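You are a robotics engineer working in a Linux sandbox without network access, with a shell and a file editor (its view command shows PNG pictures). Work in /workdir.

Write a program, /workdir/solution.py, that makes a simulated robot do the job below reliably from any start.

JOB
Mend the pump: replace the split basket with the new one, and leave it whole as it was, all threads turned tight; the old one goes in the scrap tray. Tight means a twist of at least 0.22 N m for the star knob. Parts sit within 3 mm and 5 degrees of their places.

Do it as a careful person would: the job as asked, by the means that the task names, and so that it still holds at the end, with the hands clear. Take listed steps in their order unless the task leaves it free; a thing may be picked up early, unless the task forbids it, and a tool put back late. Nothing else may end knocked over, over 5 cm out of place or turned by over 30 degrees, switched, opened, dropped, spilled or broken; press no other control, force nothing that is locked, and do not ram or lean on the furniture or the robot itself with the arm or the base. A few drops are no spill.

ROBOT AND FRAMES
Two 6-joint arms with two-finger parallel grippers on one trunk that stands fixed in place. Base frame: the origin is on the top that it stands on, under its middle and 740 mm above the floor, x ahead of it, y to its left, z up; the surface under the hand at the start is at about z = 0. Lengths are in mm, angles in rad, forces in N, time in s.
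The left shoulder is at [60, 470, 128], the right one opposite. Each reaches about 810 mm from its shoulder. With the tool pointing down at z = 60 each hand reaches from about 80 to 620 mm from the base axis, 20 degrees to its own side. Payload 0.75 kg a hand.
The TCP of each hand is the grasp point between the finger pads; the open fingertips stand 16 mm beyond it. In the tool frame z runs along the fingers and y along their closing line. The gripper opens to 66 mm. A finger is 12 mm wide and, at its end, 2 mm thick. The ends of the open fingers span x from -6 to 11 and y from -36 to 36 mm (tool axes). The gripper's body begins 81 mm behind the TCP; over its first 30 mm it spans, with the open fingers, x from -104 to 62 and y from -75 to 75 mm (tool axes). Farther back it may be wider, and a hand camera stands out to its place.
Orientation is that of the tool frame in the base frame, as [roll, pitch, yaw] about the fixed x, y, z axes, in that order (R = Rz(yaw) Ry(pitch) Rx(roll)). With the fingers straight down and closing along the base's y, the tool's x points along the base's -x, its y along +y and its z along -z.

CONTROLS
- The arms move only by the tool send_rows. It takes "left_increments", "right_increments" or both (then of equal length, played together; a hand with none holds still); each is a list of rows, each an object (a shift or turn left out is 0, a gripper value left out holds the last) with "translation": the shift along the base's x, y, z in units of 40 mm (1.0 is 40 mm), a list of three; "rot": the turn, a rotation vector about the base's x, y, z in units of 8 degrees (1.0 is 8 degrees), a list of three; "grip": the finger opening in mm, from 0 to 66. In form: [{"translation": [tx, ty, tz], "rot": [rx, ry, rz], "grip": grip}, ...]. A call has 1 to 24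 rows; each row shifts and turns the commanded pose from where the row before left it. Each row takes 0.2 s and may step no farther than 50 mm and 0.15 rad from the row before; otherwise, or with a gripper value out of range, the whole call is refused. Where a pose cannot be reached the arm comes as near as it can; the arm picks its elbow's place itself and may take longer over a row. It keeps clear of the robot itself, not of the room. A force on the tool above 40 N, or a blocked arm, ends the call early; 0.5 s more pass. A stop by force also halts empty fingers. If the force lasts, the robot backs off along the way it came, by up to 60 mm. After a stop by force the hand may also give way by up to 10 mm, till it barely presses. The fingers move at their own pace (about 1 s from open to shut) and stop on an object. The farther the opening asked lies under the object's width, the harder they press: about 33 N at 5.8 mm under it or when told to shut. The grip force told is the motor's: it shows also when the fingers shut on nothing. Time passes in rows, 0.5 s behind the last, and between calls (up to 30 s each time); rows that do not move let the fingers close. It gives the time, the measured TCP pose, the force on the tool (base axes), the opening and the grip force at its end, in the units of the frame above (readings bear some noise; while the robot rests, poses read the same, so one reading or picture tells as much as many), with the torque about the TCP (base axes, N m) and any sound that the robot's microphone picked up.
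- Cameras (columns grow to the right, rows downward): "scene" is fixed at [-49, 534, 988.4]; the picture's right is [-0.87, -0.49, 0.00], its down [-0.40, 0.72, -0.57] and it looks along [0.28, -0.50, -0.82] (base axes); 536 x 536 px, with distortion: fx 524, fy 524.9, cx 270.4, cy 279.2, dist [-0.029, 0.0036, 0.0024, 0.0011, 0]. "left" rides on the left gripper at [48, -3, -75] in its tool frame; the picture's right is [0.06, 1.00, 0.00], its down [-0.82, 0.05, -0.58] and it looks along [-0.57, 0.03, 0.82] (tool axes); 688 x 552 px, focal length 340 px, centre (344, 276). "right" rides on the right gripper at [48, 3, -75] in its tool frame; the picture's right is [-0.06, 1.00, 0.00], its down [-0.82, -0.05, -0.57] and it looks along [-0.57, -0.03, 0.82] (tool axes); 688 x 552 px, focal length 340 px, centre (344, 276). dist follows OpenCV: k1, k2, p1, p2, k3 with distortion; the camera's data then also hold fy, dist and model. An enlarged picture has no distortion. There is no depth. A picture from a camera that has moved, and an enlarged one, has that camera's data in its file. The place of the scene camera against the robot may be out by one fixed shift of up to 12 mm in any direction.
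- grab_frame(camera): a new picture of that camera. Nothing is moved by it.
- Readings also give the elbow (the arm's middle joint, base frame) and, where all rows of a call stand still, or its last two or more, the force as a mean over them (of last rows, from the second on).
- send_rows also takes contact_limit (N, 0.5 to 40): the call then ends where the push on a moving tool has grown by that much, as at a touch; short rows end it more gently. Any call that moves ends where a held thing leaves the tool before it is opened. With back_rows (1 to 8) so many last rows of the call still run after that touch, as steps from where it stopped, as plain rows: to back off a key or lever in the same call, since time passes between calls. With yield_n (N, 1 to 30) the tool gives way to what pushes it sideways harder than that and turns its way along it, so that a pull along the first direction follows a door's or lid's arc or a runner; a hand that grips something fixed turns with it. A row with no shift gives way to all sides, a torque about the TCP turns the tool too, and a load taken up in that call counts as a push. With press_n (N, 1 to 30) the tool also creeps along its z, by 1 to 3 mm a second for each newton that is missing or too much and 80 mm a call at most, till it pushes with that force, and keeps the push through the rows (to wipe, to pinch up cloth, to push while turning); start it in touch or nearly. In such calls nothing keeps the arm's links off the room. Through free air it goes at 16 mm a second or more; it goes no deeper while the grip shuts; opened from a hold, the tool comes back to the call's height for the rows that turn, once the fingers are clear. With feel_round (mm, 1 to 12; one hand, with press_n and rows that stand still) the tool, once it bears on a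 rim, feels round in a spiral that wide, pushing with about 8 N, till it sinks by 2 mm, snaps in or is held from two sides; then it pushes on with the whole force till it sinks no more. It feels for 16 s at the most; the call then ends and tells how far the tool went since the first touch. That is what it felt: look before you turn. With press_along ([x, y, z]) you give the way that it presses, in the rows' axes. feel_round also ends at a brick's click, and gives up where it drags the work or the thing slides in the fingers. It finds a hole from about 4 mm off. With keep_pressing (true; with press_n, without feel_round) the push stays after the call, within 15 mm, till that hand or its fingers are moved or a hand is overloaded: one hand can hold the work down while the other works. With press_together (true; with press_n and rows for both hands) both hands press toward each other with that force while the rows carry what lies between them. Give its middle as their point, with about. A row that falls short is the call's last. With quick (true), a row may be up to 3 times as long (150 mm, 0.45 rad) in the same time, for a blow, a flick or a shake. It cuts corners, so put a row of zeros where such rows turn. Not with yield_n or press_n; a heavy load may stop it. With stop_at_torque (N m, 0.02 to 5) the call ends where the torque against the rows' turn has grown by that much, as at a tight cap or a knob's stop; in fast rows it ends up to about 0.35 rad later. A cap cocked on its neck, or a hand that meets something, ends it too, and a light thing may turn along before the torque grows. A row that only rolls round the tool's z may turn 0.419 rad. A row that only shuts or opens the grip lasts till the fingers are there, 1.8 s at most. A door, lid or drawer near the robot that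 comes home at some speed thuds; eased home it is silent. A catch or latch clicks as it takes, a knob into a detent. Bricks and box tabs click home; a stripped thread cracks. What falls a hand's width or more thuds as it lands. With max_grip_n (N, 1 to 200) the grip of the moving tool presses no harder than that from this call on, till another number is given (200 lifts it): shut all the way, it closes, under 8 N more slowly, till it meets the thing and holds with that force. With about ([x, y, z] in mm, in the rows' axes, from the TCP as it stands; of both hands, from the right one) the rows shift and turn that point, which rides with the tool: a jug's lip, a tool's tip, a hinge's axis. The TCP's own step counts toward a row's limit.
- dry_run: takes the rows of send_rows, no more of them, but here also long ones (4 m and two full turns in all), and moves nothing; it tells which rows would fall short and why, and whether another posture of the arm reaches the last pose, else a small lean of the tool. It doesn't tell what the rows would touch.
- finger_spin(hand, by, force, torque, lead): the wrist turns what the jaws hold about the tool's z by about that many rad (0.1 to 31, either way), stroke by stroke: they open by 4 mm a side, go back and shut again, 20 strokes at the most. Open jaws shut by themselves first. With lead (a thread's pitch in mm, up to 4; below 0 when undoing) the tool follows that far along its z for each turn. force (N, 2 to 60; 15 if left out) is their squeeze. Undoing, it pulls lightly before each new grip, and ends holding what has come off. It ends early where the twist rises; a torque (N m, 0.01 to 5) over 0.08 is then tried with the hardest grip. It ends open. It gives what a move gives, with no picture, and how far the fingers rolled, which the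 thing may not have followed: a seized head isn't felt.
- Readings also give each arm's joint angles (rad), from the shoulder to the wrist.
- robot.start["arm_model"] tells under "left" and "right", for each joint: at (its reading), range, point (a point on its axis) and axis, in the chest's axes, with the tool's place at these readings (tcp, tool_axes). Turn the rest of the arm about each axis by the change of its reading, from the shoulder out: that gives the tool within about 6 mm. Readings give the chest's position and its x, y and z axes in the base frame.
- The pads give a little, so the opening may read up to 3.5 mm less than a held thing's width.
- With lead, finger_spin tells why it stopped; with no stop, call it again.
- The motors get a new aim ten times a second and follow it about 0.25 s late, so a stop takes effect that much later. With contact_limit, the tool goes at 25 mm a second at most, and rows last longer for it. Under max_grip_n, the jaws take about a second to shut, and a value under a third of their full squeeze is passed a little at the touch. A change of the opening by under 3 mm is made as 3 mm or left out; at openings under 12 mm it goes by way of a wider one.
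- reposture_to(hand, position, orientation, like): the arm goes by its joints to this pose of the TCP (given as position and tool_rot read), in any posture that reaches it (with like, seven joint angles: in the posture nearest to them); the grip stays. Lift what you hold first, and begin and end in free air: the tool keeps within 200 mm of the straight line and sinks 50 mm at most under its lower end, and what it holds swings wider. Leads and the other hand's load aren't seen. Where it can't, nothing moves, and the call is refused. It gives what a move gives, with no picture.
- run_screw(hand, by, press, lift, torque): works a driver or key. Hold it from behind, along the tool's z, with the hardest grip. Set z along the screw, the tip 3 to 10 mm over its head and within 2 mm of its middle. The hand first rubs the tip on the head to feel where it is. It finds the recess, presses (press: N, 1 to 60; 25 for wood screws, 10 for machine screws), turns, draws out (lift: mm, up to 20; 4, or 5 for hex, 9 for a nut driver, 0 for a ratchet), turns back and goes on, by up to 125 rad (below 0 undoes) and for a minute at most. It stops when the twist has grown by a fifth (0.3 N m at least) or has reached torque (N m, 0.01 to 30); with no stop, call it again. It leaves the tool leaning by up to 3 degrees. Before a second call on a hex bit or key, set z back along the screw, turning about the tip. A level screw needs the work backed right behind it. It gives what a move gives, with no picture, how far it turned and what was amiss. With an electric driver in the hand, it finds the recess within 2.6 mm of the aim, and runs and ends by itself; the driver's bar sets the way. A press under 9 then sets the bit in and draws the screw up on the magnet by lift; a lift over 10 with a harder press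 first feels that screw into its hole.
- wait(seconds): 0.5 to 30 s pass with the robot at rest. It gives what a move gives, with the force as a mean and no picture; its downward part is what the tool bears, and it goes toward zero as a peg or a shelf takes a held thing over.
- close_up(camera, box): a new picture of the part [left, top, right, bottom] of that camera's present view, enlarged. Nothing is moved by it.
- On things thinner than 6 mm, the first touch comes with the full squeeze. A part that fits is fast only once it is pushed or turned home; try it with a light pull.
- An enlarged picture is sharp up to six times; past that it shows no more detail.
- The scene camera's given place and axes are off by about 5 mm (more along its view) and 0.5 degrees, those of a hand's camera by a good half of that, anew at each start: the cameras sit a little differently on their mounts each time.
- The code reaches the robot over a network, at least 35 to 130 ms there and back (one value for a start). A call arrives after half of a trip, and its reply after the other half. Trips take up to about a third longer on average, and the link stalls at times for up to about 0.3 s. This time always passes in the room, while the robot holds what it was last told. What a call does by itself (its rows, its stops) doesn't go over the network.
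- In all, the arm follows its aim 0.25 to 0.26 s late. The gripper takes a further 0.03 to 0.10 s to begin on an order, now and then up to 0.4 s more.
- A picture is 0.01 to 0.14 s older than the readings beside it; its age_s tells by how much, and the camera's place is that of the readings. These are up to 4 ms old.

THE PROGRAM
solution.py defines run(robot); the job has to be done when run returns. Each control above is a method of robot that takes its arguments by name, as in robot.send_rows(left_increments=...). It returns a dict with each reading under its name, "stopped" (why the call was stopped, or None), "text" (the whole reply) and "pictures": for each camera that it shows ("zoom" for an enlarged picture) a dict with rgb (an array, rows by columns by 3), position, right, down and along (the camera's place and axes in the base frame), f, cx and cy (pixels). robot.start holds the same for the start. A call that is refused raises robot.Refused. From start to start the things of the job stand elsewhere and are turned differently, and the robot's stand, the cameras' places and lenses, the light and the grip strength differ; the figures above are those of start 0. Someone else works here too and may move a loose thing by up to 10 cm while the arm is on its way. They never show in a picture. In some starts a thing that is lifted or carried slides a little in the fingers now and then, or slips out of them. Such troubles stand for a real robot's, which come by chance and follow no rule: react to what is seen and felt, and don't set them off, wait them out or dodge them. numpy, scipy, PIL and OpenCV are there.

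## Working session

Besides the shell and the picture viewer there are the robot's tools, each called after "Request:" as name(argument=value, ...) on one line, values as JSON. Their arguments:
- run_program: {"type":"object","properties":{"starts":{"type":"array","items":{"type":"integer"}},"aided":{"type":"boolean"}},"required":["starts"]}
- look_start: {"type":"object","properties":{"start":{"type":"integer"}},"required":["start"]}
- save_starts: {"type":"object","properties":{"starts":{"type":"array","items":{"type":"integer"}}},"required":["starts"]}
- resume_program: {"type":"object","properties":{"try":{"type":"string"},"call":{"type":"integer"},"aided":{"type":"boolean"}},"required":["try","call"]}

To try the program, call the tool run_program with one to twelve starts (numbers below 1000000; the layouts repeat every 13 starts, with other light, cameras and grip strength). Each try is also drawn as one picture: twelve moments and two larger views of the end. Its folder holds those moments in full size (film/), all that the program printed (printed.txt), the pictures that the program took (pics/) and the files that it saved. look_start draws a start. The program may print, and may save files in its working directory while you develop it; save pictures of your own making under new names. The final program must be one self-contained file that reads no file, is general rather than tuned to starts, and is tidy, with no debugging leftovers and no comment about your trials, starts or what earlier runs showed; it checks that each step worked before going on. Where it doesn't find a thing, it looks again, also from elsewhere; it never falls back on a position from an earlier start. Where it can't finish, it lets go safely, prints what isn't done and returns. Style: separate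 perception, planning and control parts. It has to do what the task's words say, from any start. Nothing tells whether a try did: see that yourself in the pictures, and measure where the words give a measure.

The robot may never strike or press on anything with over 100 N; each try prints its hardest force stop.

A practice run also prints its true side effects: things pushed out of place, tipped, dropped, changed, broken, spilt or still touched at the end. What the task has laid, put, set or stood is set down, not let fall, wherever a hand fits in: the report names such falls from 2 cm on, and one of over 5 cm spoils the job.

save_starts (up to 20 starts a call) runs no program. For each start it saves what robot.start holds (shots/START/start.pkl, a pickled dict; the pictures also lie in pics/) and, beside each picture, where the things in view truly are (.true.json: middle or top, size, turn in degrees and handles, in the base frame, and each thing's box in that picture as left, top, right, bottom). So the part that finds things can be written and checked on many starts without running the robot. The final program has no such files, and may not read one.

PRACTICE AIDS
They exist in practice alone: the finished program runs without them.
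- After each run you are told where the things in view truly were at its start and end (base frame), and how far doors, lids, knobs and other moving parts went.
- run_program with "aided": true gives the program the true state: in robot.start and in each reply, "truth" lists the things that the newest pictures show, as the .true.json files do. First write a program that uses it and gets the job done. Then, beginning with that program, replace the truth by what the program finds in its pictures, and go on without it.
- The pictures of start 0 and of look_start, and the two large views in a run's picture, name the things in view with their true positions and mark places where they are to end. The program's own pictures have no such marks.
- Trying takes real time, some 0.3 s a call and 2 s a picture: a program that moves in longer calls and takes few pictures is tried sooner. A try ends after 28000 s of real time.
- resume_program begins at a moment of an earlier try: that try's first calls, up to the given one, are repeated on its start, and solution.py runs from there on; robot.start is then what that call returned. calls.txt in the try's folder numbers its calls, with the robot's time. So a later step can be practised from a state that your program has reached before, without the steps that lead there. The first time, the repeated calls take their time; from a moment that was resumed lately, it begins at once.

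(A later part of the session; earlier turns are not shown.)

```bash
cd /workdir && cat src/a_geom.py src/b_shape.py src/c_parts.py src/f_error.py src/f_world.py src/g_kin.py
```

```text
import math
from collections import namedtuple
from contextlib import suppress
from dataclasses import dataclass, field

import cv2
import numpy as np
from scipy.sparse.csgraph import dijkstra
from scipy.spatial.transform import Rotation

# =============================================================================
# Geometry.  Poses are 4 x 4 matrices; lengths are in mm, angles in rad.
# =============================================================================

DEG, TURN = math.pi / 180, 2 * math.pi
UP = np.array([0.0, 0.0, 1.0])


def rotation(vector):
    return Rotation.from_rotvec(vector).as_matrix()


def rotation_vector(matrix):
    return Rotation.from_matrix(matrix).as_rotvec()


def pose(position=(0, 0, 0), axes=None):
    result = np.eye(4)
    result[:3, 3] = position
    if axes is not None:
        result[:3, :3] = axes
    return result


def upright(x, y, z=0.0, yaw=0.0):
    return pose((x, y, z), rotation(UP * yaw))


def levelled(frame, z):
    """The upright frame at height z over or under frame."""
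    return upright(frame[0, 3], frame[1, 3], z, yaw_of(frame))


def inverse(frame):
    return pose(-frame[:3, :3].T @ frame[:3, 3], frame[:3, :3].T)


def transform(frame, points):
    return np.asarray(points, float) @ frame[:3, :3].T + frame[:3, 3]


def shifted(frame, shift):
    return pose(frame[:3, 3] + shift, frame[:3, :3])


def nudge(change, pivot):
    """The motion that turns by change[3:] about pivot and then shifts by change[:3]."""
    turn = rotation(change[3:])
    return pose(pivot + change[:3] - turn @ pivot, turn)


def difference(goal, frame):
    """Shift and rotation vector that take frame to goal."""
    return np.r_[goal[:3, 3] - frame[:3, 3], rotation_vector(goal[:3, :3] @ frame[:3, :3].T)]


def yaw_of(frame):
    return math.atan2(frame[1, 0], frame[0, 0])


def lean_of(frame):
    return math.acos(min(1.0, frame[2, 2]))


def bearing(vector):
    return math.atan2(vector[1], vector[0])


def wrap(angle, period=TURN):
    return (angle + period / 2) % period - period / 2


def length(vector):
    return float(np.linalg.norm(vector))


def spread(*deviations):
    """Covariance of a pose from its deviations: three in mm, three in degrees."""
    return np.diag((np.array(deviations, float) * [1, 1, 1, DEG, DEG, DEG]) ** 2)



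# =============================================================================
# Perception: shapes made of edges and solids
# =============================================================================

ANY, BRIGHT, RED, YELLOW, DARK = range(5)   # how a face differs from what lies past its edge

Cylinder = namedtuple("Cylinder", "x y radius bottom top bore cue")
Box = namedtuple("Box", "low high frame")


@dataclass
class Shape:
    """Edges to look for, and upright solids that hide things and are kept clear of.

    An edge point is a row: position (3), tangent (3), direction off its face (3), cue.
    """
    edges: np.ndarray = field(default_factory=lambda: np.zeros((0, 10)))
    cylinders: list = field(default_factory=list)
    boxes: list = field(default_factory=list)

    def __add__(self, other):
        return Shape(np.vstack([self.edges, other.edges]), self.cylinders + other.cylinders, self.boxes + other.boxes)

    def placed(self, frame):
        """The shape moved to an upright frame."""
        edges = self.edges.copy()
        edges[:, :9] = (edges[:, :9].reshape(-1, 3) @ frame[:3, :3].T).reshape(-1, 9)
        edges[:, :3] += frame[:3, 3]
        cylinders = []
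        for c in self.cylinders:
            x, y, z = transform(frame, (c.x, c.y, 0))
            cylinders.append(c._replace(x=x, y=y, bottom=c.bottom + z, top=c.top + z))
        return Shape(edges, cylinders, [b._replace(frame=frame @ b.frame) for b in self.boxes])

    def edges_from(self, eye):
        """All edge points, with the outlines of the cylinders that have a cue, as seen from eye."""
        rows = [self.edges]
        for c in self.cylinders:
            distance = math.hypot(eye[0] - c.x, eye[1] - c.y)
            if c.cue is None or distance < 2 * c.radius:
                continue
            for side in (-1, 1):
                angle = math.atan2(eye[1] - c.y, eye[0] - c.x) + side * math.acos(c.radius / distance)
                out = np.array([math.cos(angle), math.sin(angle), 0.0])
                foot = np.array([c.x, c.y, 0.0]) + c.radius * out
                rows.append(line(foot + UP * c.bottom, foot + UP * c.top, out, c.cue, 2.5).edges)
        return np.vstack(rows)

    def hides(self, eye, points, slack=0.8):
        """Which points lie behind the solids, seen from eye (all in the shape's frame)."""
        hidden = np.zeros(len(points), bool)

        def slab(start, ray, low, high):
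            ray = np.where(np.abs(ray) < 1e-9, 1e-9, ray)
            a, b = (low + slack - start) / ray, (high - slack - start) / ray
            return np.minimum(a, b), np.maximum(a, b)

        ray = eye - points
        for c in self.cylinders:
            offset = points[:, :2] - (c.x, c.y)
            a = (ray[:, :2] ** 2).sum(1) + 1e-9
            b = (offset * ray[:, :2]).sum(1)

            def within(radius):
                root = np.sqrt(np.maximum(b * b - a * ((offset ** 2).sum(1) - radius ** 2), 0))
                return (-b - root) / a, (-b + root) / a

            (low, high), (near, far) = slab(points[:, 2], ray[:, 2], c.bottom, c.top), within(c.radius - slack)
            enter, leave = np.maximum(np.maximum(low, near), 0), np.minimum(np.minimum(high, far), 1)
            blocked = enter < leave
            if c.bore:
                near, far = within(c.bore + slack)
                blocked &= (enter < near) | (far < leave)
            hidden |= blocked
        for low, high, frame in self.boxes:
            enter, leave = slab(transform(inverse(frame), points), ray @ frame[:3, :3], low, high)
            hidden |= np.maximum(enter.max(1), 0) < np.minimum(leave.min(1), 1)
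        return hidden

    def gap(self, points):
        """Distances from points to the nearest solid, below 0 inside one."""
        def distance(beyond):
            return np.linalg.norm(np.maximum(beyond, 0), axis=-1) + np.minimum(beyond.max(-1), 0)

        gaps = np.full(points.shape[:-1], 1e4)
        for c in self.cylinders:
            gaps = np.minimum(gaps, distance(np.stack([
                np.hypot(points[..., 0] - c.x, points[..., 1] - c.y) - c.radius,
                np.maximum(c.bottom - points[..., 2], points[..., 2] - c.top)], -1)))
        for low, high, frame in self.boxes:
            local = transform(inverse(frame), points)
            gaps = np.minimum(gaps, distance(np.maximum(low - local, local - high)))
        return gaps

    def skin(self, step=22.0):
        """Points on the surfaces of the solids."""
        def marks(low, high):
            return np.linspace(low, high, math.ceil((high - low) / step) + 1)

        points = []
        for c in self.cylinders:
            levels = [(c.radius, z) for z in marks(c.bottom, c.top)] + [(r, c.bottom) for r in marks(0, c.radius)[:-1]]
            points += [(c.x + r * math.cos(a), c.y + r * math.sin(a), z) for r, z in levels
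                       for a in np.linspace(0, TURN, max(1, math.ceil(TURN * r / step)), endpoint=False)]
        for low, high, frame in self.boxes:
            grid = np.stack(np.meshgrid(*map(marks, low, high)), -1).reshape(-1, 3)
            points += list(transform(frame, grid[((grid == low) | (grid == high)).any(1)]))
        return np.array(points)


def curve(points, tangents, outs, cue):
    rows = np.zeros((len(points), 10))
    rows[:, :3], rows[:, 3:6], rows[:, 6:9], rows[:, 9] = points, tangents, outs, cue
    return Shape(rows)


def line(start, end, out, cue, step=4.0):
    start, end = np.array(start, float), np.array(end, float)
    count = max(2, round(length(end - start) / step))
    share = (np.arange(count)[:, None] + 0.5) / count
    return curve(start + share * (end - start), (end - start) / length(end - start), out, cue)


def ring(radius, z, cue, count, centre=(0, 0), hole=False):
    """A level circle: the outer edge of a face, or with hole its inner edge."""
    angle = (np.arange(count) + 0.5) * TURN / count
    out = np.c_[np.cos(angle), np.sin(angle), np.zeros(count)]
    return curve(radius * out + (*centre, z), np.cross(UP, out), -out if hole else out, cue)


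def rectangle(half_x, half_y, z, cue, step=4.0, corner=0.0):
    shape = Shape()
    for s in (-1, 1):
        shape += line((s * half_x, corner - half_y, z), (s * half_x, half_y - corner, z), (s, 0, 0), cue, step)
        shape += line((corner - half_x, s * half_y, z), (half_x - corner, s * half_y, z), (0, s, 0), cue, step)
    return shape


def cylinder(radius, bottom, top, centre=(0, 0), cue=None, bore=0.0):
    return Shape(cylinders=[Cylinder(*centre, radius, bottom, top, bore, cue)])


def box(low, high):
    return Shape(boxes=[Box(np.array(low, float), np.array(high, float), np.eye(4))])


def joined(shapes):
    return sum(shapes, Shape())


# =============================================================================
# Perception: the parts.  Each frame lies in the middle of the part's underside;
# the pump's lies on the table under the strainer pot, x toward the motor.
# =============================================================================

STUD_Y, STUD_TOP, RIM_Z = 84.0, 233.6, 165.0
BASKET_Z, LID_Z, BAR_Z, KNOB_Z = 53.0, 158.0, 209.0, 223.0
TRAY_FLOOR, TRAY_RIM = 4.0, 35.0
PITCH, THREAD = 1.25, 7.5   # of the studs; a knob comes free that far over its seat


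def star(z):
    def outline(a):
        return (18.43 + 1.52 * np.cos(6 * a))[:, None] * np.c_[np.cos(a), np.sin(a), np.zeros(len(a))]
    angle = (np.arange(60) + 0.5) * math.pi / 30
    tangent = outline(angle + 1e-3) - outline(angle - 1e-3)
    tangent /= np.linalg.norm(tangent, axis=1)[:, None]
    return curve(outline(angle) + UP * z, tangent, np.cross(tangent, UP), RED)


def stud(y):
    return (cylinder(6.5, 170, 208.7, (0, y), ANY) + ring(6.5, 208.7, ANY, 12, (0, y))
            + cylinder(4, 208.7, STUD_TOP - 1, (0, y), ANY) + ring(3.1, STUD_TOP, ANY, 10, (0, y)))


KNOB = star(26.9) + star(15.1) + cylinder(18, 14, 27.5) + cylinder(10.7, 0, 13, cue=RED)
BAR = (rectangle(100, 13, 14, ANY, 5) + box((-100, -13, 0), (100, 13, 14))
       + joined(ring(4.8, 14, ANY, 12, (s * STUD_Y, 0), hole=True) for s in (-1, 1)))
LID = (ring(65.9, 13.4, ANY, 72) + ring(47.9, 13.4, ANY, 48) + cylinder(66, 6, 13.4) + cylinder(52, 0, 6)
       + cylinder(42, 13, 29) + cylinder(17.6, 32, 51, cue=ANY) + ring(17.6, 51, ANY, 24))
BASKET = (ring(51, 100, ANY, 60) + ring(39.7, 100, BRIGHT, 48, hole=True) + rectangle(19.7, 4.6, 126, ANY, 3, 2)
          + joined(line((s * 22, t * 4.1, 99.5), (s * 38, t * 4.1, 99.5), (0, t, 0), BRIGHT, 2.5)
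                   for s in (-1, 1) for t in (-1, 1))
          + box((-20, -4.6, 97), (20, 4.6, 126)) + cylinder(51, 96, 99.5) + cylinder(41, 0, 96))
TRAY = (rectangle(80, 80, TRAY_RIM, YELLOW, 7, 10) + rectangle(74.5, 74.5, 1, YELLOW, 7, 10)
        + box((-74.5, -74.5, 0), (74.5, 74.5, 25)) + box((-79, -79, 25), (79, 79, TRAY_RIM)))
PUMP = (ring(27, 174.4, BRIGHT, 36, (97.9, 0)) + ring(16.7, 174.4, BRIGHT, 24, (97.9, 0), hole=True)
        + stud(STUD_Y) + stud(-STUD_Y) + cylinder(27, 140, 174, (97.9, 0))
        + cylinder(67, 0, RIM_Z, bore=54) + box((-12, 66, 145), (12, 96, RIM_Z)) + box((-12, -96, 145), (12, -66, RIM_Z))
        + box((-90, -28, 60), (-60, 28, 135)) + box((60, -72, 0), (130, 72, 150)) + box((130, -62, 0), (236, 62, 160)))
OPEN_POT = ring(67, RIM_Z, ANY, 72)


@dataclass(frozen=True, eq=False)
class Kind:
    """What a loose part looks like and how it is held."""
    shape: Shape
    period: float          # the turn after which it looks the same; 0 for a round one
    handle: float = 0.0    # the height on it at which the pads take it
    depth: float = 0.0     # the tool's z there
    width: float = 0.0     # the opening that the fingers read on it
    flat: bool = False     # whether it can only be taken across its y
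    most_tilt: int = 25    # how far the fingers may lean about their closing line, degrees
    weight: float = 0.5    # N
    entry: float = 0.0     # how far over its place on the pump its close fit begins
    play: float = 0.0      # how far it may be off sideways there


STAR_KNOB = Kind(KNOB, TURN / 6, handle=21, depth=5, width=38.5, weight=0.2, entry=3.1, play=1.0)
CLAMP_BAR = Kind(BAR, math.pi, handle=8.5, depth=11, width=25.6, flat=True, most_tilt=20, weight=2.0, entry=24.6, play=1.0)
STRAINER_LID = Kind(LID, 0.0, handle=43.5, depth=8, width=35, most_tilt=20, weight=1.5, entry=7.0, play=1.5)
STRAINER_BASKET = Kind(BASKET, math.pi, handle=115, depth=5, width=8.5, flat=True, most_tilt=40, entry=16.0, play=2.0)
SCRAP_TRAY = Kind(TRAY, TURN / 4)


@dataclass(eq=False)
class Part:
    name: str
    kind: Kind
    seat: np.ndarray = None     # where it belongs, in the pump's frame
    mount: np.ndarray = None    # where it is in the pump's frame, while it is on the pump
    frame: np.ndarray = None    # where it stands, while it is neither on the pump nor held
    berth: np.ndarray = None    # the place on the table that is kept for it

# =============================================================================
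# Perception: where a hand truly is
# =============================================================================


class HandError:
    """Learns how far the true tool pose lies from the one the motors read.

    A Gaussian process over the joint angles: joint offsets, sag under the arm's own
    weight and under a load, a shift of the whole frame, and a small local remainder.
    """

    def __init__(self, chain):
        self.chain = chain
        self.postures, self.bases = [], np.zeros((0, 30))
        self.errors, self.weights, self.gram = np.zeros(0), np.zeros(0), np.zeros((0, 0))

    def basis(self, q, load):
        tool, jacobian, weight = self.chain.tool(q), self.chain.jacobian(q), self.chain.burden(q)
        frame = np.eye(6)
        frame[:3, 3:] = np.cross(np.eye(3), tool[:3, 3] - self.chain.shoulder).T
        own = np.kron(np.eye(2), tool[:3, :3])
        return np.hstack([jacobian * 1.6 * DEG,
                          jacobian * weight * [0, 1 / 700, 1 / 400, 1 / 100, 1 / 100, 0] * 0.6 * DEG,
                          jacobian * -jacobian[2] * load / 2000 * 0.5 * DEG,
                          frame * [5, 5, 2, 0.2 * DEG, 0.2 * DEG, 0.5 * DEG],
                          own * [0.7, 0.7, 0.7, 0.3 * DEG, 0.3 * DEG, 0.3 * DEG]])

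    def local(self, q, postures):
        distance = (((q - np.reshape(postures, (-1, 6))) / [0.3, 0.3, 0.4, 0.5, 0.4, 1.0]) ** 2).sum(1)
        return np.kron(np.exp(-0.5 * distance), spread(0.8, 0.8, 0.8, 0.2, 0.2, 0.2))

    def covariances(self, q, load):
        """Of the error at q with itself and with the errors that have been seen."""
        basis = self.basis(q, load)
        return basis @ basis.T + self.local(q, q), basis @ self.bases.T + self.local(q, self.postures)

    def at(self, q, load):
        """The error at q, as a nudge about the TCP."""
        return self.covariances(q, load)[1] @ self.weights

    def doubt(self, q, load):
        own, shared = self.covariances(q, load)
        return own - shared @ np.linalg.solve(self.gram, shared.T)

    def learn(self, q, load, error, noise):
        own, shared = self.covariances(q, load)
        self.gram = np.block([[self.gram, shared.T], [shared, own + noise]])
        self.postures.append(q)
        self.bases = np.vstack([self.bases, self.basis(q, load)])
        self.errors = np.r_[self.errors, error]
        self.weights = np.linalg.solve(self.gram, self.errors)


# =============================================================================
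# Perception: what is where
# =============================================================================

ROBOT = (cylinder(55, 0, 80) + joined(cylinder(32, z, z + 80, (-0.3 * (z - 20), 0)) for z in range(80, 720, 80))
         + joined(cylinder(102, 0, 20, (60, y)) + cylinder(68, 0, 170, (60, y)) + box((-140, y - 45, 0), (0, y + 45, 75))
                  for y in (-470, 470)))


class World:
    """The pump, the loose parts and the table, in the base frame."""

    def __init__(self):
        self.pump = None
        self.table = Table()
        self.knobs = [Part("star knob", STAR_KNOB, upright(0, y, KNOB_Z)) for y in (STUD_Y, -STUD_Y)]
        self.bar = Part("clamp bar", CLAMP_BAR, upright(0, 0, BAR_Z, TURN / 4))
        self.lid = Part("strainer lid", STRAINER_LID, upright(0, 0, LID_Z))
        self.old = Part("split basket", STRAINER_BASKET, upright(0, 0, BASKET_Z))
        self.new = Part("new basket", STRAINER_BASKET, self.old.seat)
        self.tray = Part("scrap tray", SCRAP_TRAY)
        self.parts = self.knobs + [self.bar, self.lid, self.old, self.new, self.tray]
        for part in self.knobs + [self.bar, self.lid, self.old]:
            part.mount = part.seat

    def frame_of(self, part):
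        return part.frame if part.mount is None else self.pump @ part.mount

    def pump_shape(self, but=None):
        """The pump with the parts that show on it, in its own frame."""
        shut = self.lid.mount is not None
        shown = [part for part in self.parts if part.mount is not None and part is not but
                 and not (shut and part.kind is STRAINER_BASKET)]
        return joined([PUMP] + [OPEN_POT] * (not shut) + [part.kind.shape.placed(part.mount) for part in shown])

    def loose(self, but=()):
        """The things that stand on the table."""
        return joined(part.kind.shape.placed(part.frame) for part in self.parts if part.frame is not None and part not in but)

    def things(self, *but):
        """Everything that stands about, but for the given parts."""
        pump = [] if self.pump is None else [self.pump_shape(but[0] if but else None).placed(self.pump)]
        return joined(pump + [self.loose(but)])

    def taken(self, part):
        """What leaves no room for a part on the table: the other things and the places kept for them."""
        kept = [other.kind.shape.placed(other.berth) for other in self.parts if other.berth is not None and other is not part]
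        return joined([self.things(part), ROBOT] + kept)

# =============================================================================
# Planning: what an arm can reach
# =============================================================================

DOWN = np.diag([-1.0, 1.0, -1.0])
OPEN = 66.0


def turn_y(angle):
    c, s = math.cos(angle), math.sin(angle)
    return np.array([[c, 0, s], [0, 1, 0], [-s, 0, c]])


def turn_z(angle):
    c, s = math.cos(angle), math.sin(angle)
    return np.array([[c, -s, 0], [s, c, 0], [0, 0, 1]])


def pointing(heading, tilt):
    """Tool axes with the fingers leaning from straight down toward heading, closing across it."""
    return turn_z(heading) @ turn_y(-tilt) @ DOWN


class Chain:
    """One arm's links.  Angles: waist, shoulder, elbow bend, forearm roll, wrist bend, wrist roll."""

    def __init__(self, start, side):
        model = start["arm_model"][side]
        points = np.array(model["point"]) + start["chest position"]
        tcp = np.array(model["tcp"]) + start["chest position"]
        self.shoulder = points[1]
        self.upper, self.fore, self.hand = (length(points[3] - points[1]), length(points[5] - points[3]),
                                            length(tcp - points[5]))
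        used = [0, 1, 3, 4, 5, 6]
        zero = self.angles(pose(tcp, Rotation.from_matrix(np.array(model["tool_axes"]).T).as_matrix()))
        zero = (zero - np.array(model["at"])[used]) * [0, 1, 1, 0, 1, 0]
        self.low, self.high = np.array(model["range"])[used].T + zero

    def wrist_offset(self, tool):
        return tool[:3, 3] - self.hand * tool[:3, 2] - self.shoulder

    def angles(self, tool):
        offset = self.wrist_offset(tool)
        span = min(length(offset), self.upper + self.fore - 1e-3)
        bend = math.acos(max(-1.0, (span ** 2 - self.upper ** 2 - self.fore ** 2) / (2 * self.upper * self.fore)))
        shoulder = (math.atan2(math.hypot(offset[0], offset[1]), offset[2])
                    - math.atan2(self.fore * math.sin(bend), self.upper + self.fore * math.cos(bend)))
        rest = (turn_z(bearing(offset)) @ turn_y(shoulder + bend)).T @ tool[:3, :3]
        return np.array([bearing(offset), shoulder, bend, math.atan2(rest[1, 2], rest[0, 2]),
                         math.acos(np.clip(rest[2, 2], -1, 1)), math.atan2(rest[2, 1], -rest[2, 0])])

    def links(self, q):
        """Joint axes, points on them, and the tool's pose."""
        waist = turn_z(q[0])
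        fore = waist @ turn_y(q[1] + q[2])
        rolled = fore @ turn_z(q[3])
        axes = rolled @ turn_y(q[4]) @ turn_z(q[5])
        elbow = self.shoulder + self.upper * (waist @ turn_y(q[1]))[:, 2]
        wrist = elbow + self.fore * fore[:, 2]
        return (np.array([UP, waist[:, 1], waist[:, 1], fore[:, 2], rolled[:, 1], axes[:, 2]]),
                np.array([self.shoulder, self.shoulder, elbow, wrist, wrist, wrist]),
                pose(wrist + self.hand * axes[:, 2], axes))

    def tool(self, q):
        return self.links(q)[2]

    def jacobian(self, q):
        axes, points, tool = self.links(q)
        return np.vstack([np.cross(axes, tool[:3, 3] - points).T, axes.T])

    def allowed(self, q):
        """The nearest angles that are safely inside the joints' ranges."""
        return np.clip(q, np.maximum(self.low + 0.015, [-4, -4, 0.12, -4, -4, -4]), self.high - 0.015)

    def burden(self, q):
        """A measure of the torque that the arm's own weight puts on each joint."""
        axes, points, tool = self.links(q)
        masses = (points[1:4] + [points[2], points[3], tool[:3, 3]]) / 2
        levers = [(masses[first:] - point).sum(0) for first, point in zip((3, 0, 1, 2, 2, 3), points)]
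        return (np.cross(levers, -UP) * axes).sum(1)

    def ease(self, tool):
        """How well a pose is within reach: 1 is comfortable, below 0 is out of reach."""
        q = self.angles(tool)
        span = length(self.wrist_offset(tool))
        return min(1.0, (self.upper + self.fore - 4 - span) / 30, (span - 220) / 60, (q[4] - 0.35) / 0.3,
                   (min((q - self.low).min(), (self.high - q).min()) - 0.08) / 0.15)
```

```bash
cd /workdir && cat src/h_plan.py; cat dev/x.py dev/raw.py dev/t1.py dev/t2.py dev/go.py mk.sh dev/ed.py; ls runs
```

```text
# =============================================================================
# Planning: holds, places and routes.  A hold is a part's pose in the tool's frame.
# =============================================================================

APPROACH = 35.0     # the straight way into a grasp, along the fingers
MARGIN = 25.0       # what a route keeps clear of things by
LEAST_EASE = 0.3
ASKEW = 8.5 * DEG
ANYWHERE, SEAT, TRAY_PLACE = "table", "seat", "tray"


def hand_points(opening):
    """Points on the fingers, the gripper's body and the wrist, in the tool's frame."""
    shape = box((-30, -75, -125), (30, 75, -81)) + box((-104, -35, -135), (70, 35, -81)) + cylinder(42, -230, -125)
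    shape += box((35, -25, -81), (70, 25, -62))
    for low_x, high_x, thick, low_z, high_z in ((-6, 11, 4, 4, 16), (-15, 16, 17, -20, 4), (-29, 21, 36, -81, -20)):
        shape += box((low_x, opening / 2, low_z), (high_x, opening / 2 + thick, high_z))
        shape += box((low_x, -opening / 2 - thick, low_z), (high_x, -opening / 2, high_z))
    return shape.skin(26)


def opening_for(kind):
    return kind.width + 17


def pad_of(kind):
    """The point of the tool that takes a part's handle; a knob's is on the wrist's axis."""
    return np.array([0.0 if kind is STAR_KNOB else 2.5, 0.0, kind.depth])


def grasp_of(kind, frame, axes):
    """The tool pose, with these axes, that takes a part at frame by its handle."""
    return pose(transform(frame, UP * kind.handle) - axes @ pad_of(kind), axes)


def hold_for(kind, heading, tilt):
    return inverse(grasp_of(kind, np.eye(4), pointing(heading, tilt)))


def backed(tool, distance=APPROACH):
    return shifted(tool, -distance * tool[:3, 2])


def swing_for(axes):
    """How far the wrist may roll either way from these tool axes before the fingers sit too askew on a knob."""
    share = math.sin(ASKEW) / max(length(axes[:2, 2]), 1e-6)
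    return 2.6 if share >= 1 else math.asin(share)


def lift_for(part, on_pump):
    """How far a part goes straight up from its place before it is free."""
    if not on_pump:
        return 60.0 if part.kind is STRAINER_BASKET else 40.0
    return (RIM_Z + 28 if part.kind is STRAINER_BASKET else STUD_TOP + 13) - part.seat[2, 3]


@dataclass
class Carry:
    """A way to take a part: with which arm, how held, and whether it first goes to a spot on the table."""
    cost: float
    side: str
    hold: np.ndarray
    relay: np.ndarray = None


class Planner:
    def __init__(self, world, chains):
        self.world, self.chains = world, chains
        self.hands = {kind: hand_points(opening_for(kind)) for kind in (STAR_KNOB, CLAMP_BAR, STRAINER_LID, STRAINER_BASKET)}

    # --- single poses ---

    def rest_pose(self, side, swing=0.0, radius=240.0):
        """Up and out of the way, swung by so much toward the middle."""
        shoulder = self.chains[side].shoulder
        heading = -math.copysign(swing, shoulder[1])
        return pose(shoulder * (1, 1, 0) + turn_z(heading) @ (radius, 0, 345), pointing(heading, 5 * DEG))

    def look_pose(self, side, point, distance, turn=0.0):
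        """A pose from which the hand's camera sees point clear of the fingers, or None."""
        chain = self.chains[side]
        heading = bearing(point - chain.shoulder)
        sight = np.array([48, 0, -75]) + distance * np.array([-math.sin(15 * DEG), 0, math.cos(15 * DEG)])
        obstacles, hand = self.world.things() + ROBOT, hand_points(OPEN)
        for tilt in range(0, 56, 5):
            axes = pointing(heading, tilt * DEG) @ turn_z(turn)
            tool = pose(point - axes @ sight, axes)
            if chain.ease(tool) > 0.6 and obstacles.gap(transform(tool, hand)).min() > MARGIN:
                return tool
        return None

    def raised(self, side, tool, rise):
        """The tool pose so much higher, leaning outward as far as its reach demands, or None."""
        chain = self.chains[side]
        axis = np.cross(tool[:3, 3] - chain.shoulder, UP)
        for lean in range(0, 31, 5):
            higher = nudge(np.r_[UP * rise, axis / length(axis) * lean * DEG], tool[:3, 3]) @ tool
            if chain.ease(higher) > LEAST_EASE:
                return higher
        return None

    # --- holds and places ---

    def strain(self, side, part, frame, hold, on_pump, obstacles):
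        """How awkward it is to have a part so held at frame; None where it can't be done, with less to spare once it is held."""
        chain, tool, held = self.chains[side], frame @ inverse(hold), self.world.frame_of(part) is None
        ease = min(chain.ease(t) for t in (tool, shifted(tool, UP * lift_for(part, on_pump)), backed(tool)))
        if ease < (0 if held else LEAST_EASE):
            return None
        points = transform(tool, self.hands[part.kind])
        body = points[self.hands[part.kind][:, 2] < -30]
        gap = min(obstacles.gap(points).min(), body[:, 2].min(), PUMP.gap(transform(inverse(self.world.pump), body)).min())
        if gap < (4 if held else 10):
            return None
        q = chain.angles(tool)
        return 14 * (1 - ease) + 3 * abs(q[5]) + 6 * abs(q[3]) + max(0.0, MARGIN - gap)

    def obstacles_for(self, part, on_pump):
        """What the whole hand has to keep clear of at a part; on the pump, the fingertips may come near that."""
        return ROBOT + (self.world.loose([part]) if on_pump else self.world.things(part))

    def holds(self, side, part, frame, on_pump):
        """The holds in which an arm can take a part at frame, as (cost, hold), best first."""
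        kind, obstacles = part.kind, self.obstacles_for(part, on_pump)
        outward = bearing(frame[:3, 3] - self.chains[side].shoulder) - yaw_of(frame)
        turns = (0,) if kind is STAR_KNOB and on_pump else (0, -30, 30, -60, 60, -90, 90)
        found = []
        for heading in (0.0, math.pi) if kind.flat else [outward + turn * DEG for turn in turns]:
            for tilt in range(0, kind.most_tilt + 1, 5 if kind is STRAINER_BASKET else 2):
                hold = hold_for(kind, heading, tilt * DEG)
                strain = self.strain(side, part, frame, hold, on_pump, obstacles)
                if strain is not None:
                    found.append((strain + tilt * (2 if kind is STAR_KNOB else 0.7), hold))
        return sorted(found, key=lambda option: option[0])

    def facing(self, side, position, hold, turns):
        """Frames at position in which the hand points outward, but for the turns (degrees)."""
        outward = bearing(position - self.chains[side].shoulder) - bearing(-hold[0, :3])
        return [upright(*position, outward + turn * DEG) for turn in turns]

    def spots(self, side, part):
        """Bare places on the table for a part, as (cost, position), best first."""
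        world, radius = self.world, np.abs(part.kind.shape.edges[:, :2]).max()
        reach = 0.5 * radius if part.kind is CLAMP_BAR else radius
        places = world.table.grid[::5, ::5].reshape(-1, 3)
        room = np.minimum(world.table.room(places), world.taken(part).gap(places + UP * 10) - 15) - reach
        out = np.linalg.norm((places - self.chains[side].shoulder)[:, :2], axis=1)
        cost = (np.abs(out - 360) / 12 + np.maximum(0, 70 - room) / 2.5 + np.linalg.norm(places - world.pump[:3, 3], axis=1) / 60
                + np.maximum(0, 120 - places[:, 0]) / 15)
        order = [i for i in np.argsort(cost) if room[i] > 14 and 190 < out[i] < 640]
        return [(cost[i], places[i]) for i in order]

    def with_room(self, part, frames):
        """Those of the frames at which a part stands on bare table, clear of everything else."""
        skin = part.kind.shape.skin() * (1, 1, 0)
        points = np.array([transform(frame, skin) for frame in frames])
        free = (self.world.table.room(points).min(1) > 12) & (self.world.taken(part).gap(points + UP * 10).min(1) > 28)
        return [frame for frame, is_free in zip(frames, free) if is_free]

    def places(self, side, part, hold, goal):
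        """Where a held part can go, as (cost, frame), best first."""
        world, kind = self.world, part.kind
        obstacles = self.obstacles_for(part, goal == SEAT)
        if goal == SEAT:
            seat = world.pump @ part.seat
            if kind is STAR_KNOB:
                groups = [[(0.0, frame) for frame in self.facing(side, seat[:3, 3], hold, (0,))]]
            else:
                turns = (0, 180) if kind.flat else range(0, 360, 30)
                groups = [[(0.0 if turn == 0 else 4.0 if kind.flat else 25.0, seat @ upright(0, 0, 0, turn * DEG)) for turn in turns]]
        elif goal == TRAY_PLACE:
            groups = [[(abs(x) + abs(y), frame) for x in (0, -12, 12) for y in (0, -12, 12) for frame in
                       self.facing(side, transform(world.tray.frame, (x, y, TRAY_FLOOR)), hold, range(-90, 91, 30))]]
        else:
            if world.old.mount is not None:
                obstacles += BASKET.placed(world.tray.frame)
            spots = ([] if part.berth is None else [(0.0, part.berth[:3, 3])]) + self.spots(side, part)[:150]
            groups = ([(cost, frame) for frame in self.with_room(part, self.facing(side, spot, hold, range(-90, 91, 30)))]
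                      for cost, spot in spots)
        found = []
        for group in groups:
            strains = [(cost, frame, self.strain(side, part, frame, hold, goal == SEAT, obstacles)) for cost, frame in group]
            found += [(cost + strain, frame) for cost, frame, strain in strains if strain is not None]
            if len(found) > 25:
                break
        return sorted(found, key=lambda option: option[0])

    def direct(self, part, frame, on_pump, goal, sides):
        """The best way to bring a part from frame to goal in one hold, or None."""
        best = None
        for side in sides:
            for cost, hold in self.holds(side, part, frame, on_pump)[:2 if goal == ANYWHERE else None]:
                if best is not None and cost >= best.cost:
                    break
                places = self.places(side, part, hold, goal)
                if places:
                    total = cost + places[0][0] * (0.3 if goal == ANYWHERE else 1.0)
                    if best is None or total < best.cost:
                        best = Carry(total, side, hold)
        return best

    def carry(self, part, goal):
        """The best way to bring a part to goal, by way of a spot on the table where need be, or None."""
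        frame, on_pump = self.world.frame_of(part), part.mount is not None
        best = self.direct(part, frame, on_pump, goal, self.chains)
        if goal == ANYWHERE or (best is not None and best.cost < 55):
            return best
        for second in self.chains:
            onward = self.direct(part, self.world.pump @ part.seat if goal == SEAT else self.world.tray.frame, goal == SEAT, goal, [second])
            if onward is None:
                continue
            for first in self.chains:
                relay = self.relay(part, frame, on_pump, first, second, goal)
                if relay is not None and (best is None or relay.cost < best.cost):
                    best = relay
        return best

    def relay(self, part, frame, on_pump, first, second, goal):
        """A spot to which one arm can bring a part and from which the second can take it to goal, or None."""
        holds, obstacles = self.holds(first, part, frame, on_pump)[:8], self.obstacles_for(part, False)
        shoulders = [self.chains[side].shoulder for side in (first, second)]
        spots = sorted(self.spots(first, part), key=lambda s: s[0] / 4 + max(length(s[1] - p) for p in shoulders) / 10)
        for _, spot in spots[:40 if holds else 0]:
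            for place in self.with_room(part, [upright(*spot, turn * DEG) for turn in range(0, 360, 30)]):
                strains = [(cost, hold, self.strain(first, part, place, hold, False, obstacles)) for cost, hold in holds]
                ways = [(cost + strain, hold) for cost, hold, strain in strains if strain is not None]
                onward = self.direct(part, place, False, goal, [second]) if ways else None
                if onward is not None:
                    cost, hold = min(ways, key=lambda way: way[0])
                    return Carry(30 + max(cost, onward.cost), first, hold, place)
        return None

    def keep_berths(self, parts):
        """Keep a place on the table for each part, the first ones first; tells whether all got one."""
        for part in parts:
            part.berth = None
        for part in parts:
            way = self.carry(part, ANYWHERE)
            if way is None:
                return False
            part.berth = self.places(way.side, part, way.hold, ANYWHERE)[0][1]
        return True

    # --- routes ---

    def route(self, side, start, goal, points, obstacles):
        """Tool poses between which the arm can go by its joints from start to goal, or None.

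        points are those of the hand and its load, in the tool's frame.
        """
        chain = self.chains[side]

        def gap(q):
            _, joints, tool = chain.links(q)
            cloud = transform(tool, points)
            forearm = np.linspace(joints[2], joints[3], 7)
            return min(obstacles.gap(cloud).min(), obstacles.gap(forearm).min() - 40, cloud[:, 2].min() + 8), tool[:3, 3]

        nodes = [start, goal]
        for end in (start, goal):
            nodes += [self.raised(side, end, rise) for rise in (40, 90, 150, 220, 300) if end[2, 3] + rise < 520]
            for rise in (0, 70):
                nodes += [self.raised(side, shifted(end, turn_z(turn * DEG) @ (100, 0, 0)), rise) for turn in range(0, 360, 45)]
        nodes = [node for node in nodes if node is not None]
        postures = np.array([chain.angles(node) for node in nodes])
        ends = [gap(q) for q in postures[:2]]

        def is_clear(q):
            room, place = gap(q)
            return room >= min([MARGIN] + [at_end - 1.5 + 0.3 * length(place - end) for at_end, end in ends])

        costs = np.linalg.norm((postures[:, None] - postures) * [400, 450, 350, 100, 150, 30], axis=-1) + 60
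        costs[:, [i for i, q in enumerate(postures) if not is_clear(q)]] = np.inf
        checked = set()
        while True:
            before = dijkstra(costs, indices=0, return_predecessors=True)[1]
            if before[1] < 0:
                return None
            order = [1]
            while order[0] != 0:
                order.insert(0, before[order[0]])
            for a, b in [leg for leg in zip(order, order[1:]) if leg not in checked]:
                if not all(map(is_clear, np.linspace(postures[a], postures[b], 3 + int(costs[a, b] / 22))[1:-1])):
                    costs[a, b] = np.inf
                    break
                checked.add((a, b))
            else:
                return [nodes[i] for i in order[1:]]

# ---------------- dev harness ----------------
import pickle,time,os,traceback,functools,glob
np.set_printoptions(precision=1,suppress=True,linewidth=220)
G=globals()
class Rec:
    """logs calls; keeps notes in a file instead of stdout"""
    def __init__(s,robot):
        s.r=robot;s.start=robot.start;s.Refused=robot.Refused;s.log=[];s.truth=robot.start.get('truth');s.n=0;s.pics=0;s.t=robot.start.get('t',0);s.known={}
    def __getattr__(s,name):
        f=getattr(s.r,name)
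        def g(**k):
            s.n+=1
            try: r=f(**k)
            except s.Refused as e:
                note('REFUSED',name,e);raise
            s.t=r.get('t',s.t)
            if r.get('pictures'): s.pics+=1
            if 'truth' in r:s.truth=r['truth']
            s.log.append((s.n,name,k,{a:(b if a!='pictures' else {c:{x:y for x,y in p.items() if x!='rgb'} for c,p in b.items()}) for a,b in r.items()}))
            extra=[l for l in r['text'].split('\n') if l and not l.startswith(('left_','right_','t:','chest','taken','left joints allow','right joints allow'))]
            if extra and name!='grab_frame' and name!='close_up': note('   REPLY',name,extra)
            return r
        return g
    def save(s): pickle.dump(s.log,open('log.pkl','wb'))
NOTE=open('notes.txt','w');REC=[None];JOB=[None];DEPTH=[0]
def note(*a): print(f'{REC[0].n if REC[0] else 0:4d}',' '*DEPTH[0],*a,file=NOTE,flush=True)
def tthings(name):
    T=REC[0].truth or []
    if isinstance(T,dict): T=T['things']
    return [t for t in T if t['name']==name]
def tinfo(name): return [(t.get('centre',t.get('top')),t['yaw'],t.get('tilt')) for t in tthings(name)]
def d6(d): return np.r_[d[:3],np.degrees(d[3:])]
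def brief(f): return None if f is None else np.r_[f[:3,3],math.degrees(yaw_of(f)),math.degrees(lean_of(f))]
def show(a,tag,goal=None):
    note(tag,'p',a.tool[:3,3],'' if goal is None else d6(difference(a.tool,goal)),'F',a.reading('force'),'tw %.2f'%a.twist,'w',a.opening,a.reading('finger_force'))
class Pk(pickle.Pickler):
    def persistent_id(s,o):
        if o is REC[0]: return '@robot'
        if isinstance(o,(type,Kind,Shape)):
            for k,v in G.items():
                if v is o and (not isinstance(o,type) or o.__module__==Job.__module__): return k
class Up(pickle.Unpickler):
    def persistent_load(s,k): return REC[0] if k=='@robot' else G[k]
def dump(obj,path):
    with open(path,'wb') as f: Pk(f).dump(obj)
def checkpoint(tag):
    os.makedirs('ck',exist_ok=True);dump((REC[0].n,JOB[0]),f'ck/{REC[0].n:04d}_{tag}.pkl')
def trace(cls,name,after=None,before=None):
    f=getattr(cls,name)
    @functools.wraps(f)
    def g(s,*a,**k):
        if before: before(s,*a,**k)
        DEPTH[0]+=1
        try: r=f(s,*a,**k)
        except (Mishap,Failure) as e:
            if not getattr(e,'told',0): e.told=1;note('!!',type(e).__name__,name,e)
            raise
        finally: DEPTH[0]-=1
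        if after: after(s,r,*a,**k)
        return r
    setattr(cls,name,g)
FITS=[]
def keepfit(tag,view,shape,frame,fit,others):
    FITS.append((REC[0].n,REC[0].pics,tag,view.frame.copy(),np.packbits(view.blocked),shape,frame,fit.frame,fit.support,fit.count,list(others)))
_fit_part=fit_part
def fit_part(view,kind,frame,doubt,pivot,others=(),radius=15):
    f=_fit_part(view,kind,frame,doubt,pivot,others,radius);keepfit('part',view,kind.shape,frame,f,others)
    note('fit part %.2f/%d'%(f.support,f.count),d6(difference(f.frame,frame)),'pic',REC[0].pics);return f
def _m(s,r,view,shape,frame,drift,others=()):
    keepfit('match',view,shape,frame,r[0],others);note('match',s.side,drift,'%.2f/%d'%(r[0].support,r[0].count),d6(difference(r[0].frame,frame)),'pic',REC[0].pics)
trace(Arm,'match',_m)
trace(Arm,'locate',lambda s,r,*a,**k:note('-> ',brief(r),'err',d6(s.error.at(s.q,s.load))))
trace(Arm,'calibrate',lambda s,r,*a:note('calibrate',s.side,r,s.mount[:3,3]))
trace(Arm,'settle',lambda s,r,goal,*a,**k:show(s,'settled',goal))
trace(Arm,'sweep',lambda s,r,goals,*a,**k:show(s,f'swept {s.side} {len(goals)}',goals[-1]))
trace(Arm,'send')
DRIVES=[]
_drive=Arm.drive
def drive(s,postures,free=True):
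    s.sync();q0=s.q;a0=s.chain.angles(s.aim);st=s.friction.state.copy();aims=[];send=s.send
    def spy(steps,*a,**k):
        p=s.aim
        for x in steps: p=nudge(x,p[:3,3])@p;aims.append(s.chain.angles(p))
        return send(steps,*a,**k)
    s.send=spy
    try: _drive(s,postures,free)
    finally:
        del s.send;DRIVES.append(dict(n=REC[0].n,side=s.side,q0=q0,a0=a0,due=postures[-1],aims=np.array(aims),q=s.q,free=free,load=s.load,state=st,burden=s.chain.burden(s.q)))
Arm.drive=drive
def _believed(s,r,part,*a,**k):
    f=s.world.frame_of(part)
    note(part.name,'believed',None if f is None else brief(f@pose(UP*part.kind.shape.edges[:,2].max()/2)),'true',tinfo(part.name))
trace(Hand,'see_closely',_believed)
trace(Hand,'centre_on',_believed)
trace(Hand,'see_hold',lambda s,r,view:note('held',s.part.name,brief(s.arm.tool@s.hold@pose(UP*s.part.kind.shape.edges[:,2].max()/2)),'true',tinfo(s.part.name),'hold',s.hold[:3,3]))
trace(Hand,'stroke',lambda s,r,knob,angle,force:show(s.arm,'stroke %.2f z%.1f'%(angle,knob.mount[2,3])))
trace(Hand,'clasp',lambda s,r,*a:show(s.arm,'clasp'))
trace(Hand,'lift',lambda s,r,*a:show(s.arm,'lifted'))
trace(Hand,'lower',lambda s,r,frame,beyond:show(s.arm,'lowered %.1f'%r,s.over(frame,0)))
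trace(Hand,'comes_off',lambda s,r,*a:note('comes_off',r))
for _n in('take','set_down','fit_on','screw','tighten','reach','travel','unscrew'): trace(Hand,_n,before=(lambda n:lambda s,*a,**k:n=='travel' or note('#',n,s.side))(_n))
trace(Scout,'find',_believed,lambda s,part,*a:note('# find',part.name))
trace(Scout,'find_pump',lambda s,r,*a:note('pump',brief(s.world.pump),'true',tinfo('strainer lid'),tinfo('pool pump')),lambda s,*a:note('# find pump'))
trace(Job,'plan',lambda s,r,part,goal:note('plan',r.side,'tilt %.0f cost %.0f'%(math.degrees(math.acos(min(1,-r.hold[2,2]))),r.cost),brief(r.relay)))
trace(Job,'is_seated',lambda s,r,hand,part:(note('seated',r,brief(part.mount)),_believed(s,r,part)))
def _b(s,part,goal):
    checkpoint(part.name.replace(' ','_')+'_'+goal);note('=====',part.name,goal,'t',REC[0].t,'real %.0f'%(time.time()-T0))
trace(Job,'bring',before=_b)
trace(Job,'carry')
T0=time.time()
def fresh(R):
    JOB[0]=Job(R);return JOB[0]
def resume(R,path):
    with open(glob.glob(path)[0],'rb') as f: R.n,JOB[0]=Up(f).load()
    JOB[0].prepare=lambda:None;del JOB[0].prepare;Job.prepare=lambda s:None
    return JOB[0]
def run(robot):
    R=REC[0]=Rec(robot)
    try: main(R)
    except Exception as e:
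        note(traceback.format_exc()[-1500:] if not isinstance(e,(Mishap,Failure)) else repr(e));print('EXC',repr(e))
    finally:
        note('END t',R.t,'real %.0f'%(time.time()-T0));R.save();dump(FITS,'fits.pkl');dump(DRIVES,'drives.pkl');checkpoint('end')
def rd(R,side='left'):
    r=R.log[-1][3] if R.log else R.start;return r
def raw(R,tag,roll=0,dz=0,n=1,side='left',grip=None,**k):
    r=rd(R);z=Rotation.from_euler('xyz',r[side+'_tool_rot']).as_matrix()[:,2]
    rows=[{'grip':grip}] if grip is not None else []
    if roll or dz: rows+=[{'translation':[0,0,dz/40/n],'rot':(z*roll/n/(8*DEG)).tolist()}]*n
    r=R.send_rows(**{side+'_increments':rows},**k)
    note(tag,r[side+'_position'],'q6',r[side+'_joint angles'][6],'F',r[side+'_force'],'tw %.2f'%-(z@r[side+'_torque']),r[side+'_gripper_width'],[t for t in tinfo('star knob') if t[0][2]>100],tinfo('pool pump'))
    return r
def tighten(self,knob,axes,swing):
    arm=self.arm
    self.regrip(knob,axes,-min(swing,.5),True);arm.grip(0,FIRM)
    for i in range(40):
        arm.roll(.025);note('tighten',i,'tw %.2f'%arm.twist,'q6 %.3f aim %.3f'%(arm.q[5],arm.chain.angles(arm.aim)[5]),arm.opening)
        if arm.twist>(.45 if knob is self.world.knobs[0] else 1.5):break
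    arm.grip(55);self.view();note(tinfo('star knob'))
Hand.tighten=tighten
def main(R): resume(R,'/workdir/runs/015_start1/ck/0342*').run()
def main(R):
    for i in range(8): raw(R,'fw',.05)
    for i in range(4): raw(R,'fw',.2)
    for i in range(4): raw(R,'bk',-.2)
    raw(R,'up',dz=5,n=2)
    for i in range(4): raw(R,'fw',.2)
    for i in range(4): raw(R,'bk',-.3)
def main(R): fresh(R).run()
#!/bin/sh
cd /workdir; cat src/*.py dev/x.py "$@" > solution.py
def sub(path,a,b):
    path='/workdir/'+path;s=open(path).read(); assert s.count(a)==1,(path,a,s.count(a)); open(path,'w').write(s.replace(a,b))
def cut(path,a,b,new):
    path='/workdir/'+path;s=open(path).read(); assert s.count(a)==1,(path,a,s.count(a));i=s.index(a);j=s.index(b,i+1) if b else len(s);open(path,'w').write(s[:i]+new+s[j:])
002_start1
004_start1
005_start1
006_start1
006_start14
007_start1
008_start1
009_start1
010_start8
011_start1
012_start1
013_start1
014_start1
015_start1
016_start1
017_start1
```

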